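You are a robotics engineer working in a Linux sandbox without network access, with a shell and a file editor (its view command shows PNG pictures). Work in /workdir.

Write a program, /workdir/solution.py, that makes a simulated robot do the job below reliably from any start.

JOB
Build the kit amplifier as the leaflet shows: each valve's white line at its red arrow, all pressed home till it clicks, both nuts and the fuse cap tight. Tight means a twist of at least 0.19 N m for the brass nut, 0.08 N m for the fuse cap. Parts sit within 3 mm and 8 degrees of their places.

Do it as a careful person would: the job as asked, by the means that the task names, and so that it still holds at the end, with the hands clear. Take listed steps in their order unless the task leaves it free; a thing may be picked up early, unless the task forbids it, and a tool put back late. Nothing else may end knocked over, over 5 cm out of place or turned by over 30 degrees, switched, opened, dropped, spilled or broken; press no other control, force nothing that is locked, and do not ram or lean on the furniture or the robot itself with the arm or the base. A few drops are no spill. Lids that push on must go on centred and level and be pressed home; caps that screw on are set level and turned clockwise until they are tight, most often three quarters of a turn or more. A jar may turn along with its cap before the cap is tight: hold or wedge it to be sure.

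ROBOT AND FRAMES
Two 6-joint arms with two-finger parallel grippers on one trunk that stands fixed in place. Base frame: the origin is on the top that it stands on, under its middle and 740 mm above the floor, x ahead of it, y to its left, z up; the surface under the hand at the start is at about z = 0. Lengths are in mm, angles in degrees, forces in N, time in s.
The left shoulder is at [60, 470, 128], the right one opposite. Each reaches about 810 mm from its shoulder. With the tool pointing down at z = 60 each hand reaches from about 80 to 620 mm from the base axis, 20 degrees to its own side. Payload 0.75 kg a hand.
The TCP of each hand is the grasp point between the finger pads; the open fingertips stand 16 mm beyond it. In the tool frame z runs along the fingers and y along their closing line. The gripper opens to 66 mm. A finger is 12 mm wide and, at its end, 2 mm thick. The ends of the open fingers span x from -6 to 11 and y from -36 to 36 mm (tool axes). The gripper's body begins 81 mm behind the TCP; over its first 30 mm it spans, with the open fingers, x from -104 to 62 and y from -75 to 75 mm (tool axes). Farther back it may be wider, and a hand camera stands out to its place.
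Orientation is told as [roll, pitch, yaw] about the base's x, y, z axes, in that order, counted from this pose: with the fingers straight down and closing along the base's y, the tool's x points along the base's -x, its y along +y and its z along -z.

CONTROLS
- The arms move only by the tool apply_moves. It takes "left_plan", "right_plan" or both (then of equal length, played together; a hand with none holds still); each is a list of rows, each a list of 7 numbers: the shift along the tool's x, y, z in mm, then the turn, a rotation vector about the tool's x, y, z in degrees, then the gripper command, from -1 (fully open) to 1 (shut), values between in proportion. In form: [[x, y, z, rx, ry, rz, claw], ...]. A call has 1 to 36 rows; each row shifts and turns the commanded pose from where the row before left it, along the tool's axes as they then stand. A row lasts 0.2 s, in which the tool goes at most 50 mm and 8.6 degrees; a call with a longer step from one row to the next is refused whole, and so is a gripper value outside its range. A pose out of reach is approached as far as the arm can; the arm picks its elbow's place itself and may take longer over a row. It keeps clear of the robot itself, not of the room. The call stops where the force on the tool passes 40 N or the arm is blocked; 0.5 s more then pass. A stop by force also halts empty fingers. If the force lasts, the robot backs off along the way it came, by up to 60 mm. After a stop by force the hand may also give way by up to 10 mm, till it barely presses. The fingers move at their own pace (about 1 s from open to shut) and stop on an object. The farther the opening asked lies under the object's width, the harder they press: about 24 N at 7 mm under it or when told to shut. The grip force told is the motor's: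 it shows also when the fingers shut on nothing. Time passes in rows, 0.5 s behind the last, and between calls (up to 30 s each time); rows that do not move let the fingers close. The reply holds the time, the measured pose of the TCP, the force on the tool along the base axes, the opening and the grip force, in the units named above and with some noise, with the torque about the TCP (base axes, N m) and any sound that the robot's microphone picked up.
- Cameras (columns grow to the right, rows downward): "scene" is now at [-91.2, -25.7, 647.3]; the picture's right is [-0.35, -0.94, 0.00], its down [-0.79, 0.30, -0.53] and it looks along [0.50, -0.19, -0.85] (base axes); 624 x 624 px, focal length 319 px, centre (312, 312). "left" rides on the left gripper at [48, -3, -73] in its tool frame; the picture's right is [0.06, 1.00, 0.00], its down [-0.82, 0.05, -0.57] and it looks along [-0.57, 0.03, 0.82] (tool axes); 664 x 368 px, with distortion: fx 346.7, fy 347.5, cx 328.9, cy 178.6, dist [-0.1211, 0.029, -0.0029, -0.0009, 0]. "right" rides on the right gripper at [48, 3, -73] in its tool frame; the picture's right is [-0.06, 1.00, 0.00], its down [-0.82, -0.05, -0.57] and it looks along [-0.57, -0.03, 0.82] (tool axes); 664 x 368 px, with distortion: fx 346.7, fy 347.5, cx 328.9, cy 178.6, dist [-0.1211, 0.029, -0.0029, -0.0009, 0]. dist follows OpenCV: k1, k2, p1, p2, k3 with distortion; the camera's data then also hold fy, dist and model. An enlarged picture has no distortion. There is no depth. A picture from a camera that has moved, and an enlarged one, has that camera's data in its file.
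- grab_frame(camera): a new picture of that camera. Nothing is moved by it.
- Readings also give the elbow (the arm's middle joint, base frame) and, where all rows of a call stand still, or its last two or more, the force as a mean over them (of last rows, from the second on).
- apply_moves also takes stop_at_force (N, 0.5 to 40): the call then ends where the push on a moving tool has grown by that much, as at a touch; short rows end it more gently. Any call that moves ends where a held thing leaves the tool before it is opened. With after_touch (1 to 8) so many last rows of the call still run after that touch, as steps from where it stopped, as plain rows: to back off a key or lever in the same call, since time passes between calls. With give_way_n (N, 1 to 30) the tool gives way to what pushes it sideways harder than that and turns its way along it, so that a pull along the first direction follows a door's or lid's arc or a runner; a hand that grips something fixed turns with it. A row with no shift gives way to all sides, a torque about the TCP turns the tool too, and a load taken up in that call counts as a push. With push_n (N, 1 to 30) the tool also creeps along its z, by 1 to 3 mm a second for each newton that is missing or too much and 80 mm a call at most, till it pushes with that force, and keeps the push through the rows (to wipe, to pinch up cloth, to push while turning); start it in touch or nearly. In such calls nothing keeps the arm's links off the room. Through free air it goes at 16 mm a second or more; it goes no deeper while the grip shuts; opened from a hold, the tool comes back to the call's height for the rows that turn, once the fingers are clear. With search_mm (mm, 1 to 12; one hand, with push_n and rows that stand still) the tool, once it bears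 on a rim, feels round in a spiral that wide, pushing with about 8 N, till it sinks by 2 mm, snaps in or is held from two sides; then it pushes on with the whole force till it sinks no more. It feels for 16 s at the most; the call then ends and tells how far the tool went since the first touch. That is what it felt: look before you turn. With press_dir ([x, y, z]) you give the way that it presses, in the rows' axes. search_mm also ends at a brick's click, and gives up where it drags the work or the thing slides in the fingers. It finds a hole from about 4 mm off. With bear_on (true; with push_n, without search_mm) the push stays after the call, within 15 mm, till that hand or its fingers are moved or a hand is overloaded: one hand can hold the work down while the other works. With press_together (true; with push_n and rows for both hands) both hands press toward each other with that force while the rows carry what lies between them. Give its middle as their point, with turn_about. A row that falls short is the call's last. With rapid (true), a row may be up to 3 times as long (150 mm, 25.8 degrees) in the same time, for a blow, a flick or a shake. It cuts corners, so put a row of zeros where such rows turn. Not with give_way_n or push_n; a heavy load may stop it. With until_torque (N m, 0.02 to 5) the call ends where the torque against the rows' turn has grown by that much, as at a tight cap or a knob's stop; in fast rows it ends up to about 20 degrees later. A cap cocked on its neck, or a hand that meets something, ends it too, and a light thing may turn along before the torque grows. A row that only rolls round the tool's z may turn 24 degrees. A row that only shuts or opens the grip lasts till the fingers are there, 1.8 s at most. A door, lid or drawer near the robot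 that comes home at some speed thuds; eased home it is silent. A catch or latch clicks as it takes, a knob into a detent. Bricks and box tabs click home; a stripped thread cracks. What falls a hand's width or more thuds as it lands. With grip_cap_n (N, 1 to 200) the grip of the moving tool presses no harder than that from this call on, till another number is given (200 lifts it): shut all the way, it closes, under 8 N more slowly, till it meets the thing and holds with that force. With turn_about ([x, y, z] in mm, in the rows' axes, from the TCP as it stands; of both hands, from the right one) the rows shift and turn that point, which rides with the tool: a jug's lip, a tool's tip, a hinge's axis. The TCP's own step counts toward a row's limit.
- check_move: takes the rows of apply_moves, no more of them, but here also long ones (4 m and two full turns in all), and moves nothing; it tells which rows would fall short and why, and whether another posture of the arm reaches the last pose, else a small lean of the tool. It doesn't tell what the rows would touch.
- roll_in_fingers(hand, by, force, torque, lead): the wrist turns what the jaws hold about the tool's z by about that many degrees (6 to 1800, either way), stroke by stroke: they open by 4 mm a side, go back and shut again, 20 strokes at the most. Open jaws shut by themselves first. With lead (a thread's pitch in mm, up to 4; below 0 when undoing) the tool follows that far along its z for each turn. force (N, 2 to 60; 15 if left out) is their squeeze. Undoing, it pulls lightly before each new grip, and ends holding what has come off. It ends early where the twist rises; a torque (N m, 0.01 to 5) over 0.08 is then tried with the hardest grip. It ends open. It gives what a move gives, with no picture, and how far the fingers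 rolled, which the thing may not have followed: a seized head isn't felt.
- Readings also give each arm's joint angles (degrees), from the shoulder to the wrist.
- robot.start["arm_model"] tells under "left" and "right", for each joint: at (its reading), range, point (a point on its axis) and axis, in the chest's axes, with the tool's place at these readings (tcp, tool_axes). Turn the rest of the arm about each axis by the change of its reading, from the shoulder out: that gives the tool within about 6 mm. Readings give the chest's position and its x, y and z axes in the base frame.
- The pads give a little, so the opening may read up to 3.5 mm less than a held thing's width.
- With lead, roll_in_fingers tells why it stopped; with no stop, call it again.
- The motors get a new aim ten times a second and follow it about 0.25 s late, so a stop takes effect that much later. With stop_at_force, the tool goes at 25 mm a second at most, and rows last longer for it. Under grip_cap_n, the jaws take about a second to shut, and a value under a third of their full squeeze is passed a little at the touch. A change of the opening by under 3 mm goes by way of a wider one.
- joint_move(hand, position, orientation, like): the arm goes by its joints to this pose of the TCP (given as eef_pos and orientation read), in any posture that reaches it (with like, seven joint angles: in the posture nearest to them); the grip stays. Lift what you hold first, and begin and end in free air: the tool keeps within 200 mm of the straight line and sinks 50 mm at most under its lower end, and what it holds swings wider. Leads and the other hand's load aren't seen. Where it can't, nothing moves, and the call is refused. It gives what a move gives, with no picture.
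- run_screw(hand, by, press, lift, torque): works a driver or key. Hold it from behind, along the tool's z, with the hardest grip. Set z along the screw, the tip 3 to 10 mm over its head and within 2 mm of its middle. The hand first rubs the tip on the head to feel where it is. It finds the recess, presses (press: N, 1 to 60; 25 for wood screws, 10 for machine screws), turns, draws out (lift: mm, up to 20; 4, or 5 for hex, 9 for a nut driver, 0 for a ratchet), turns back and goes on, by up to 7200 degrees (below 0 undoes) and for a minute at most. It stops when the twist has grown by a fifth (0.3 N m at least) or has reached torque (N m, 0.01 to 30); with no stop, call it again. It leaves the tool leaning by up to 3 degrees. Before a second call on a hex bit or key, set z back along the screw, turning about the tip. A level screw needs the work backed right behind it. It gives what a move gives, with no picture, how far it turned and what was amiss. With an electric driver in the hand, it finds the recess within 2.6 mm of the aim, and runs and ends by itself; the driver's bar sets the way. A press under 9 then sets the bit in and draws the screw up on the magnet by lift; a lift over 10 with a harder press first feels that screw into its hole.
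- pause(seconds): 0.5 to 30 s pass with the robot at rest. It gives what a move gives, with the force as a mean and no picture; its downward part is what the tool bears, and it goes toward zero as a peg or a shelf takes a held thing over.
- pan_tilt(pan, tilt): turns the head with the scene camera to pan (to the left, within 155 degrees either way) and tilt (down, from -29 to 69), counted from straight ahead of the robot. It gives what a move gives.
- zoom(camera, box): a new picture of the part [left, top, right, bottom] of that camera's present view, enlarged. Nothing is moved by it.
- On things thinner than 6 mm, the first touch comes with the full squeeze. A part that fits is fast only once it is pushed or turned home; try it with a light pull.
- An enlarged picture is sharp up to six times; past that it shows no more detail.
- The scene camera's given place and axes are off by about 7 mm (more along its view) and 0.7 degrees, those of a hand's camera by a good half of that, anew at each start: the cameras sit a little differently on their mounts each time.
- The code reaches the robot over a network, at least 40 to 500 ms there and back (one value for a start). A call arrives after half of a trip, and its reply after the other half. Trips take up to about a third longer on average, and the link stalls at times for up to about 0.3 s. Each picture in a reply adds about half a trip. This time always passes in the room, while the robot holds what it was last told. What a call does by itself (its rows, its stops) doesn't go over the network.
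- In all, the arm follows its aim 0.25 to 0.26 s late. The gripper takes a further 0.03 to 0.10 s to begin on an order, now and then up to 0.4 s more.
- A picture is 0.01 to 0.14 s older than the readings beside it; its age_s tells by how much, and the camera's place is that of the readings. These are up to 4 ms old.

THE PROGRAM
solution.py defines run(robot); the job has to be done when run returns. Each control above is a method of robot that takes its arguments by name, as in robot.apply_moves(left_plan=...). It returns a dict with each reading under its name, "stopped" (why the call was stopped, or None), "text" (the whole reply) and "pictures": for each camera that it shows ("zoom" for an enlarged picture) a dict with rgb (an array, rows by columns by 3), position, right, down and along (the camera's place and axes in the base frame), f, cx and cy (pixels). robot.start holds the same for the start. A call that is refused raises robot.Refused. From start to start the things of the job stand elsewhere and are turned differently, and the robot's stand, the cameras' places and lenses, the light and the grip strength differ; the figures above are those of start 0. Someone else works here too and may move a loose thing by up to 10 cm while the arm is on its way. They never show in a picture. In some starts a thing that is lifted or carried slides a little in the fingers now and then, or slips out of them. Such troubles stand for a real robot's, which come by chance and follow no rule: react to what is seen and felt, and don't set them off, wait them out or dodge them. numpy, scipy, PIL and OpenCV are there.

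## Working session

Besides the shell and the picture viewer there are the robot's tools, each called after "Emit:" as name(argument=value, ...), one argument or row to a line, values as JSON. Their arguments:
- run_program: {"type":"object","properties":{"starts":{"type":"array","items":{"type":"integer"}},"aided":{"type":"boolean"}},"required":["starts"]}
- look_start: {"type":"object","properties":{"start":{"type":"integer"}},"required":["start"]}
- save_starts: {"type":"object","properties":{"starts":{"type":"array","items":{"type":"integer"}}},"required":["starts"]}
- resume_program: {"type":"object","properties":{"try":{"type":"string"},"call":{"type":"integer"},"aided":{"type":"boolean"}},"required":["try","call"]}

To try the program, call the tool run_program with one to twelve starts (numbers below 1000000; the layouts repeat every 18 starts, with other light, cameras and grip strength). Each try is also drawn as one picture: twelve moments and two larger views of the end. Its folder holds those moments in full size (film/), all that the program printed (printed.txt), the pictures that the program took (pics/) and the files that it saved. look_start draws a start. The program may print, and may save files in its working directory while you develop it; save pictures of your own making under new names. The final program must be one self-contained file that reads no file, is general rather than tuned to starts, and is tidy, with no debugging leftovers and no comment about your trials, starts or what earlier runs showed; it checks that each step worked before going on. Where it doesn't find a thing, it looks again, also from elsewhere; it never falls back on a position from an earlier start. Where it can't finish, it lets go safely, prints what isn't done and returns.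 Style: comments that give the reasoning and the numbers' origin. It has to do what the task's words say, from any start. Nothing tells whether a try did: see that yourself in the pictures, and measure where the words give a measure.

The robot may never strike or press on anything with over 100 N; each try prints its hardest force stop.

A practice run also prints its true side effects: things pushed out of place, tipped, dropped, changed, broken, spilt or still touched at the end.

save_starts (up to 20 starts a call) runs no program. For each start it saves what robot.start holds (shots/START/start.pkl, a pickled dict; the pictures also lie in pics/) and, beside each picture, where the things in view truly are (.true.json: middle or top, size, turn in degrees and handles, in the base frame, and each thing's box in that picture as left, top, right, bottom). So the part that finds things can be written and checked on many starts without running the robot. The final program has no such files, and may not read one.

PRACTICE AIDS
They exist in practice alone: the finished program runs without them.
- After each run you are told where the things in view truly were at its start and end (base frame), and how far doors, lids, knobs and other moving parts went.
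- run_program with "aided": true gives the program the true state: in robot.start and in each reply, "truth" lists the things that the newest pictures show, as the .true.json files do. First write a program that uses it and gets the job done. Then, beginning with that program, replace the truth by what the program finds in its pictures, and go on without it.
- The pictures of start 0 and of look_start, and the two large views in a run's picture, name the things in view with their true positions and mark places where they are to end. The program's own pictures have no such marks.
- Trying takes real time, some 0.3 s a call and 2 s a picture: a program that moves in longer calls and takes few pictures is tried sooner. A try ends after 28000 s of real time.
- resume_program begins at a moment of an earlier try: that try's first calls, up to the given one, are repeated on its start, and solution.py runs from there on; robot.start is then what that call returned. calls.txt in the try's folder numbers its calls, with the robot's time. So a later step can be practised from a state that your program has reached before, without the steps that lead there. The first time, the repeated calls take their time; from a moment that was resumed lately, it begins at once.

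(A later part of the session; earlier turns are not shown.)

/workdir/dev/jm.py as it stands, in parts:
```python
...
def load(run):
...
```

View /workdir/tmp/a.png

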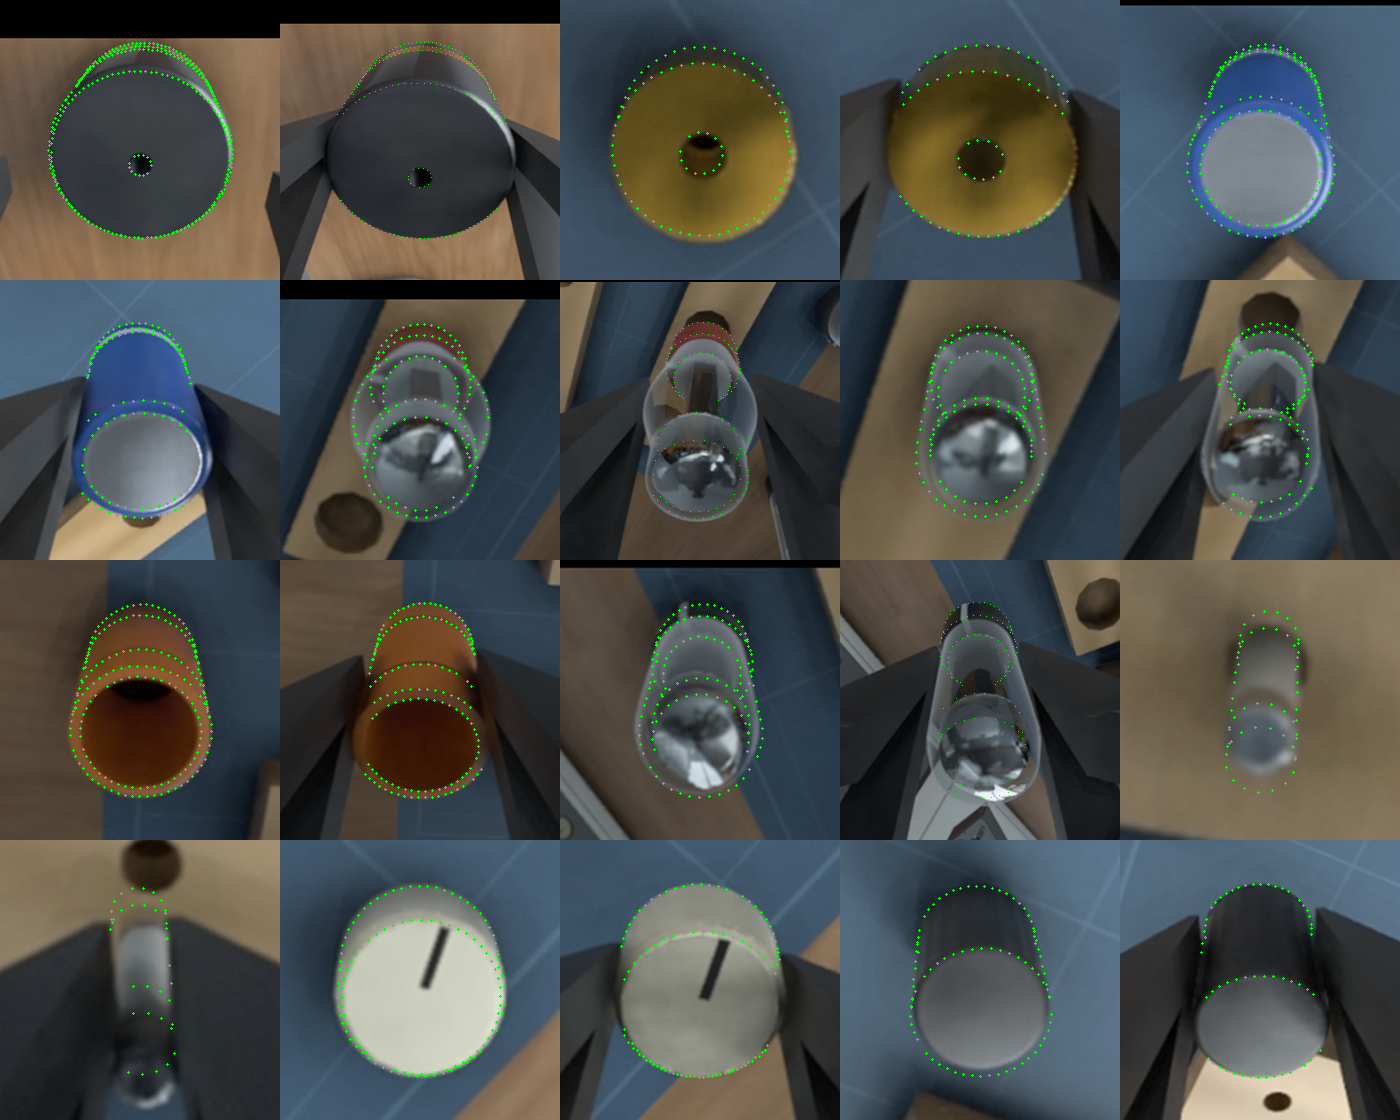

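```bash
cd /workdir; python3 - <<'E'
import pickle,collections
keys=collections.Counter(); 
for n in (9,10,13,14):
    L=pickle.load(open('runs/009_start%d/calls.pkl'%n,'rb'))
    for c in L:
        for k in c['r']: keys[k]+=1
print(keys)
L=pickle.load(open('runs/009_start9/calls.pkl','rb'))
for c in [c for c in L if 'search_mm' in c['kw']][:2]: print({k:v for k,v in c['r'].items() if not k.startswith(('left','right','chest')) and k!='text'})
E
grep -h "MOVED" runs/009*/printed.txt; grep -h "apply_moves\]" runs/009*/printed.txt | sed 's/^ *\[[0-9]* apply_moves\] //; s/[0-9.-]\+/N/g' | sort | uniq -c | sort -rn | cut -c1-260 | head -30
```

```text
Counter({'stopped': 1840, 'text': 1840, 't': 1359, 'left_eef_pos': 1359, 'left_orientation': 1359, 'left_wrist_force': 1359, 'left_moment': 1359, 'left_width': 1359, 'left_gripper_force': 1359, 'left_joint angles': 1359, 'left_elbow': 1359, 'right_eef_pos': 1359, 'right_orientation': 1359, 'right_wrist_force': 1359, 'right_moment': 1359, 'right_width': 1359, 'right_gripper_force': 1359, 'right_joint angles': 1359, 'right_elbow': 1359, 'chest position': 1359, 'chest axes': 1359, 'head pan, tilt': 1359, "right joints allow a turn about the tool's z of": 706, "left joints allow a turn about the tool's z of": 552, 'taken': 367, 'stops so far': 303, 'left_mean force': 231, 'right_mean force': 231, '12.00 times; it has an f, cx and cy of its own': 91, 'the right tool went since the first touch': 28, 'heard': 26, 'fingers rolled': 23, 'strokes': 23, 'stopped in row 2 (right hand)': 22, 'the left tool went since the first touch': 13, 'stopped in row 2 (left hand)': 10, 'left hand out of reach, approached as far as the arm can': 3, 'stopped in row 5 (right hand)': 3, 'stopped in row 3 (left hand)': 2, '9.40 times; it has an f, cx and cy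 of its own': 2, 'stopped in row 3 (right hand)': 2, 'stopped in row 8 (right hand)': 2, '3.76 times; it has an f, cx and cy of its own': 1, '11.66 times; it has an f, cx and cy of its own': 1, '11.69 times; it has an f, cx and cy of its own': 1, 'stopped in row 19 (right hand)': 1, '11.82 times; it has an f, cx and cy of its own': 1, 'stopped in row 12 (left hand)': 1, '4.59 times; it has an f, cx and cy of its own': 1, '9.90 times; it has an f, cx and cy of its own': 1, '9.95 times; it has an f, cx and cy of its own': 1, '4.48 times; it has an f, cx and cy of its own': 1, '4.26 times; it has an f, cx and cy of its own': 1, '8.40 times; it has an f, cx and cy of its own': 1, '8.42 times; it has an f, cx and cy of its own': 1, '11.89 times; it has an f, cx and cy of its own': 1, '11.91 times; it has an f, cx and cy of its own': 1, '8.81 times; it has an f, cx and cy of its own': 1, '8.85 times; it has an f, cx and cy of its own': 1, '11.86 times; it has an f, cx and cy of its own': 1, '4.07 times; it has an f, cx and cy of its own': 1, '4.56 times; it has an f, cx and cy of its own': 1, 'stopped in row 6 (right hand)': 1, 'stopped in row 8 (left hand)': 1, 'the right upper arm leant on something, up to 26 N': 1, 'stopped in row 14 (right hand)': 1, 'stopped in row 10 (right hand)': 1, 'stopped in row 7 (right hand)': 1, 'stopped in row 21 (right hand)': 1, 'stopped in row 18 (right hand)': 1, '9.65 times; it has an f, cx and cy of its own': 1, '9.62 times; it has an f, cx and cy of its own': 1, 'stopped in row 7 (left hand)': 1, '4.43 times; it has an f, cx and cy of its own': 1})
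{'stopped': None, 't': 139.7, 'the left tool went since the first touch': [0.3, -0.9, -1.4], 'head pan, tilt': [0.0, 60.0]}
MOVED
MOVED
MOVED
MOVED
MOVED
MOVED
    269 stops so far: N
     10 the right tool went since the first touch: [N, N, N] | heard: snap | stopped in row N (right hand): it sank and bears again, or is held from two sides; the commanded pose is now the measured one
      8 stops so far: N | stopped in row N (right hand): the force on the tool changed by as much as was asked; the commanded pose now lies on the row's line, as far along as the tool got
      7 the left tool went since the first touch: [N, N, N] | stopped in row N (left hand): it sank and bears again, or is held from two sides; the commanded pose is now the measured one
      6 the right tool went since the first touch: [N, N, N] | stopped in row N (right hand): it sank and bears again, or is held from two sides; the commanded pose is now the measured one
      5 stopped in row N (left hand): the force on the tool changed by as much as was asked; the commanded pose now lies on the row's line, as far along as the tool got
      4 the right tool went since the first touch: [N, N, N] | heard: snap | stops so far: N | stopped in row N (right hand): it sank and bears again, or is held from two sides; the commanded pose is now the measured one
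      4 the right tool went since the first touch: [N, N, N]
      3 the left tool went since the first touch: [N, N, N]
      3 stopped in row N (right hand): the force on the tool changed by as much as was asked; the commanded pose now lies on the row's line, as far along as the tool got
      3 left hand out of reach, approached as far as the arm can: row N (row N: the arm would meet the robot's body; short by N mm and N degrees)
      3 heard: snap | stops so far: N
      2 the right tool went since the first touch: [N, N, N] | heard: pop
      2 the left tool went since the first touch: [N, N, N] | heard: snap | stopped in row N (left hand): it sank and bears again, or is held from two sides; the commanded pose is now the measured one
      1 the right upper arm leant on something, up to N N | stops so far: N | stopped in row N (right hand): the arm was blocked; the commanded pose is now the measured one
      1 the right tool went since the first touch: [N, N, N] | stops so far: N | stopped in row N (right hand): it sank and bears again, or is held from two sides; the commanded pose is now the measured one
      1 the right tool went since the first touch: [N, N, N] | heard: pop | stopped in row N (right hand): it sank and bears again, or is held from two sides; the commanded pose is now the measured one
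      1 the left tool went since the first touch: [N, N, N] | stops so far: N
      1 stops so far: N | stopped in row N (left hand): the force on the tool changed by as much as was asked; the commanded pose now lies on the row's line, as far along as the tool got
      1 heard: snap | stops so far: N | stopped in row N (right hand): the force on the tool changed by as much as was asked; the commanded pose now lies on the row's line, as far along as the tool got
      1 heard: pop | stops so far: N | stopped in row N (right hand): the force on the tool changed by as much as was asked; the commanded pose now lies on the row's line, as far along as the tool got
      1 heard: pop
```

```bash
cd /workdir; grep -h -A14 "^PART output transformer" runs/009_start10/printed.txt runs/009_start9/printed.txt | cut -c1-200 | head -64; python3 - <<'E'
import pickle
P=pickle.load(open('runs/009_start9/pics.pkl','rb'))
print({(p['cam'],p['tag'],p['p']['rgb'].shape) for p in P})
S=pickle.load(open('shots/0/start.pkl','rb')); print(S['arm_model']['right']['range'])
E
```

```text
PART output transformer (-113.85, 58.5) left 20.0 reach 532
   truth pre [0. 0. 0.] yaw 0.0 tilt 0 [0.0, 44.0] [52.0, 52.0, 44.0] {}
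   settle 0.7 1
   grip t 71.1 [-0.66 -0.43 -0.67 -0.06 -0.19 -0.14] F [0.13, -0.08, 0.0] [0.13, -0.1, 0.07] w 55.5 33.3
   truth held [-0.58 -0.31 -0.31] yaw -0.1 tilt 0 [24.0, 69.0] [52.0, 52.0, 44.0] {}
   lifted t 73.0  F [1.5, -1.2, -5.6] [-0.01, 0.04, -0.03] w 55.5 33.1
   settle 2.19 5 [-0.01 -0.04 -0.97 -0.07  0.27  0.03]
   hover t 97.0 [-2.09  0.04 63.39 -0.16  0.27 -0.12] F [3.5, -5.0, -3.7] [-0.09, -0.04, -0.06] w 52.7 32.5
   truth hover [ 4.28  3.22 -1.25] yaw -8.4 tilt 0 [112.0, 156.0] [52.0, 52.0, 44.0] {}
   [57 apply_moves] the left tool went since the first touch: [4.2, -3.3, -58.3] | stopped in row 2 (left hand): it sank and bears again, or is held from two sides; the commanded pose is now the measu
   search t 104.8 [-6.1  -3.92  1.06 -0.3  -0.27 -0.15] F [1.03, -1.06, 2.16] [0.22, 0.33, 0.0] w 52.5 31.5
   truth in [-1.14 -0.32  0.11] yaw -10.6 tilt 0 [50.0, 94.0] [52.0, 52.0, 44.0] {}
   open t 107.1 [-7.28 -4.31  3.53 -0.32 -0.05 -0.15] F [-2.66, 3.83, -3.23] [0.09, -0.02, 0.02] w 64.2 0.2
   truth done [-1.14 -0.32  0.11] yaw -10.6 tilt 0 [50.0, 94.0] [52.0, 52.0, 44.0] {}
RELAY output transformer left 16.5 [130.  -0.   0.]
--
PART output transformer (113.85, 58.5) right 17.4 reach 383
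   truth pre [ 0. -0.  0.] yaw 0.0 tilt 0 [0.0, 44.0] [52.0, 52.0, 44.0] {}
   settle 1.91 5
   grip t 162.3 [ 1.66  0.29  0.7  -0.02  0.11  0.03] F [-0.2, -2.75, -0.26] [-0.07, -0.12, -0.06] w 55.3 33.2
   truth held [ 0.42 -0.55  0.47] yaw -0.0 tilt 1 [22.0, 67.0] [52.0, 52.0, 44.0] {}
   lifted t 164.2  F [0.0, 0.0, -5.6] [0.11, 0.01, 0.0] w 55.3 33.2
   settle 1.33 5 [-0.06  0.04 -0.19  0.01 -0.15  0.01]
   hover t 176.4 [-0.36 -1.1  60.67 -0.34  0.03  0.01] F [0.9, 1.3, -4.2] [-0.06, 0.06, 0.02] w 55.2 32.4
   truth hover [-1.35 -2.89 -0.61] yaw -0.6 tilt 0 [109.0, 154.0] [52.0, 52.0, 44.0] {}
   [103 apply_moves] the right tool went since the first touch: [0.8, 2.3, -58.0] | stopped in row 2 (right hand): it sank and bears again, or is held from two sides; the commanded pose is now the mea
   search t 183.8 [ 0.09  3.75  1.29  1.12 -0.37  0.04] F [0.55, 0.33, 2.19] [-0.14, 0.02, -0.01] w 55.2 33.0
   truth in [-1.47  0.6   0.09] yaw -0.6 tilt 0 [50.0, 94.0] [52.0, 52.0, 44.0] {}
   open t 186.2 [-0.07  3.3   1.48  1.02 -0.34  0.04] F [-3.02, -3.17, -2.03] [0.1, -0.08, -0.01] w 64.3 0.0
   truth done [-1.47  0.6   0.09] yaw -0.6 tilt 0 [50.0, 94.0] [52.0, 52.0, 44.0] {}
PART brass nut (-113.85, 58.5) left 13.2 reach 532
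--
PART output transformer (-113.85, 58.5) left 20.0 reach 526
   truth pre [0. 0. 0.] yaw 0.0 tilt 0 [0.0, 44.0] [52.0, 52.0, 44.0] {}
   settle 0.21 3
   grip t 87.7 [-0.15  0.31  0.05  0.1  -0.02  0.23] F [0.03, 2.17, 0.01] [-0.08, 0.13, -0.02] w 51.3 33.1
   truth held [0.05 0.09 0.05] yaw -0.0 tilt 1 [27.0, 72.0] [52.0, 52.0, 44.0] {}
   lifted t 89.7  F [-0.2, -5.3, -5.9] [0.03, 0.02, -0.05] w 51.3 32.9
   settle 0.83 5 [ 0.06 -0.13 -0.64  0.01  0.14 -0.15]
   hover t 115.9 [-0.19  0.6  63.08  0.19  0.04  0.03] F [-0.3, -0.6, -3.8] [0.09, 0.07, 0.04] w 51.3 33.2
   truth hover [ 0.53 -0.06 -2.05] yaw 0.1 tilt 0 [111.0, 155.0] [52.0, 52.0, 44.0] {}
   [59 apply_moves] stopped in row 3 (left hand): the force on the tool changed by as much as was asked; the commanded pose now lies on the row's line, as far along as the tool got
   touch t 118.6 [-0.13  0.72 59.28  0.19  0.04  0.07] F [2.7, -4.1, -1.0] [0.11, 0.03, 0.01] w 51.3 32.9
   [60 apply_moves] the left tool went since the first touch: [0.3, -0.9, -1.4]
   search t 139.7 [ 0.41 -1.52  0.88 -0.2  -0.1   0.82] F [-1.61, 0.19, 4.4] [0.03, -0.35, 0.18] w 51.7 32.8
   push8 t 142.2 [ 0.41 -1.49  0.88  0.01  0.12  0.7 ] F [-15.43, 16.58, 6.49] [0.01, -0.42, 0.12] w 51.2 32.5
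   truth in [ 0.6  -0.5   0.03] yaw 1.1 tilt 0 [50.0, 94.0] [52.0, 52.0, 44.0] {}
--
PART output transformer (113.85, 58.5) right 13.0 reach 420
   truth pre [ 0. -0.  0.] yaw 0.0 tilt 0 [0.0, 44.0] [52.0, 52.0, 44.0] {}
   settle 0.77 1
   grip t 164.7 [-0.6   0.46  0.03  0.11 -0.02  0.27] F [1.55, 3.49, -0.42] [-0.19, 0.16, -0.15] w 55.3 32.8
   truth held [ 0.46 -0.72  0.16] yaw 0.0 tilt 1 [23.0, 69.0] [52.0, 52.0, 44.0] {}
   lifted t 166.9  F [1.2, 1.4, -5.9] [-0.1, -0.04, 0.06] w 55.3 33.0
   settle 0.64 5 [-0.06 -0.58  0.35  0.19 -0.34 -0.16]
   hover t 181.2 [-0.3   0.35 61.16 -0.1   0.23 -0.05] F [1.4, 0.6, -3.9] [0.0, 0.03, 0.04] w 55.3 32.7
   truth hover [ 0.19 -0.31 -0.14] yaw 0.2 tilt 0 [111.0, 155.0] [52.0, 52.0, 44.0] {}
   touch t 185.4 [-1.18  0.21 50.44  0.04 -0.05 -0.1 ] F [-3.7, -2.5, -8.2] [0.19, -0.23, -0.02] w 55.3 33.0
   [86 apply_moves] stopped in row 19 (right hand): the force on the tool changed by as much as was asked; the commanded pose now lies on the row's line, as far along as the tool got
   down t 190.3 [-0.78  0.54  0.12  0.08 -0.05 -0.08] F [-0.4, -0.1, 0.4] [0.0, -0.15, 0.03] w 55.3 33.1
   push8 t 192.8 [ 0.21  0.85 -0.    0.12 -0.24 -0.09] F [-1.74, -1.05, 5.72] [-0.03, -0.16, 0.01] w 55.3 32.5
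   truth in [1.34 0.46 0.02] yaw 0.1 tilt 0 [50.0, 94.0] [52.0, 52.0, 44.0] {}
   open t 195.8 [ 0.88  1.01  0.28  0.16 -0.44  0.01] F [5.67, 5.38, -0.45] [-0.08, 0.07, 0.01] w 64.1 0.2
{('left', 'rolled', (368, 664, 3)), ('scene', None, (624, 624, 3)), ('right', 'done', (368, 664, 3)), ('left', 'done', (368, 664, 3)), ('left', None, (368, 664, 3)), ('scene', 'hover', (624, 624, 3)), ('right', 'held', (368, 664, 3)), ('left', 'hover', (368, 664, 3)), ('right', 'in', (368, 664, 3)), ('left', 'in', (368, 664, 3)), ('left', 'pre', (368, 664, 3)), ('right', None, (368, 664, 3)), ('scene', 'show', (624, 624, 3)), ('right', 'hover', (368, 664, 3)), ('left', 'held', (368, 664, 3)), ('right', 'pre', (368, 664, 3))}
[[-175.0, 175.0], [-104.0, 70.0], [0.0, 0.0], [2.0, 178.0], [-175.0, 175.0], [-105.0, 126.0], [-175.0, 175.0]]
```

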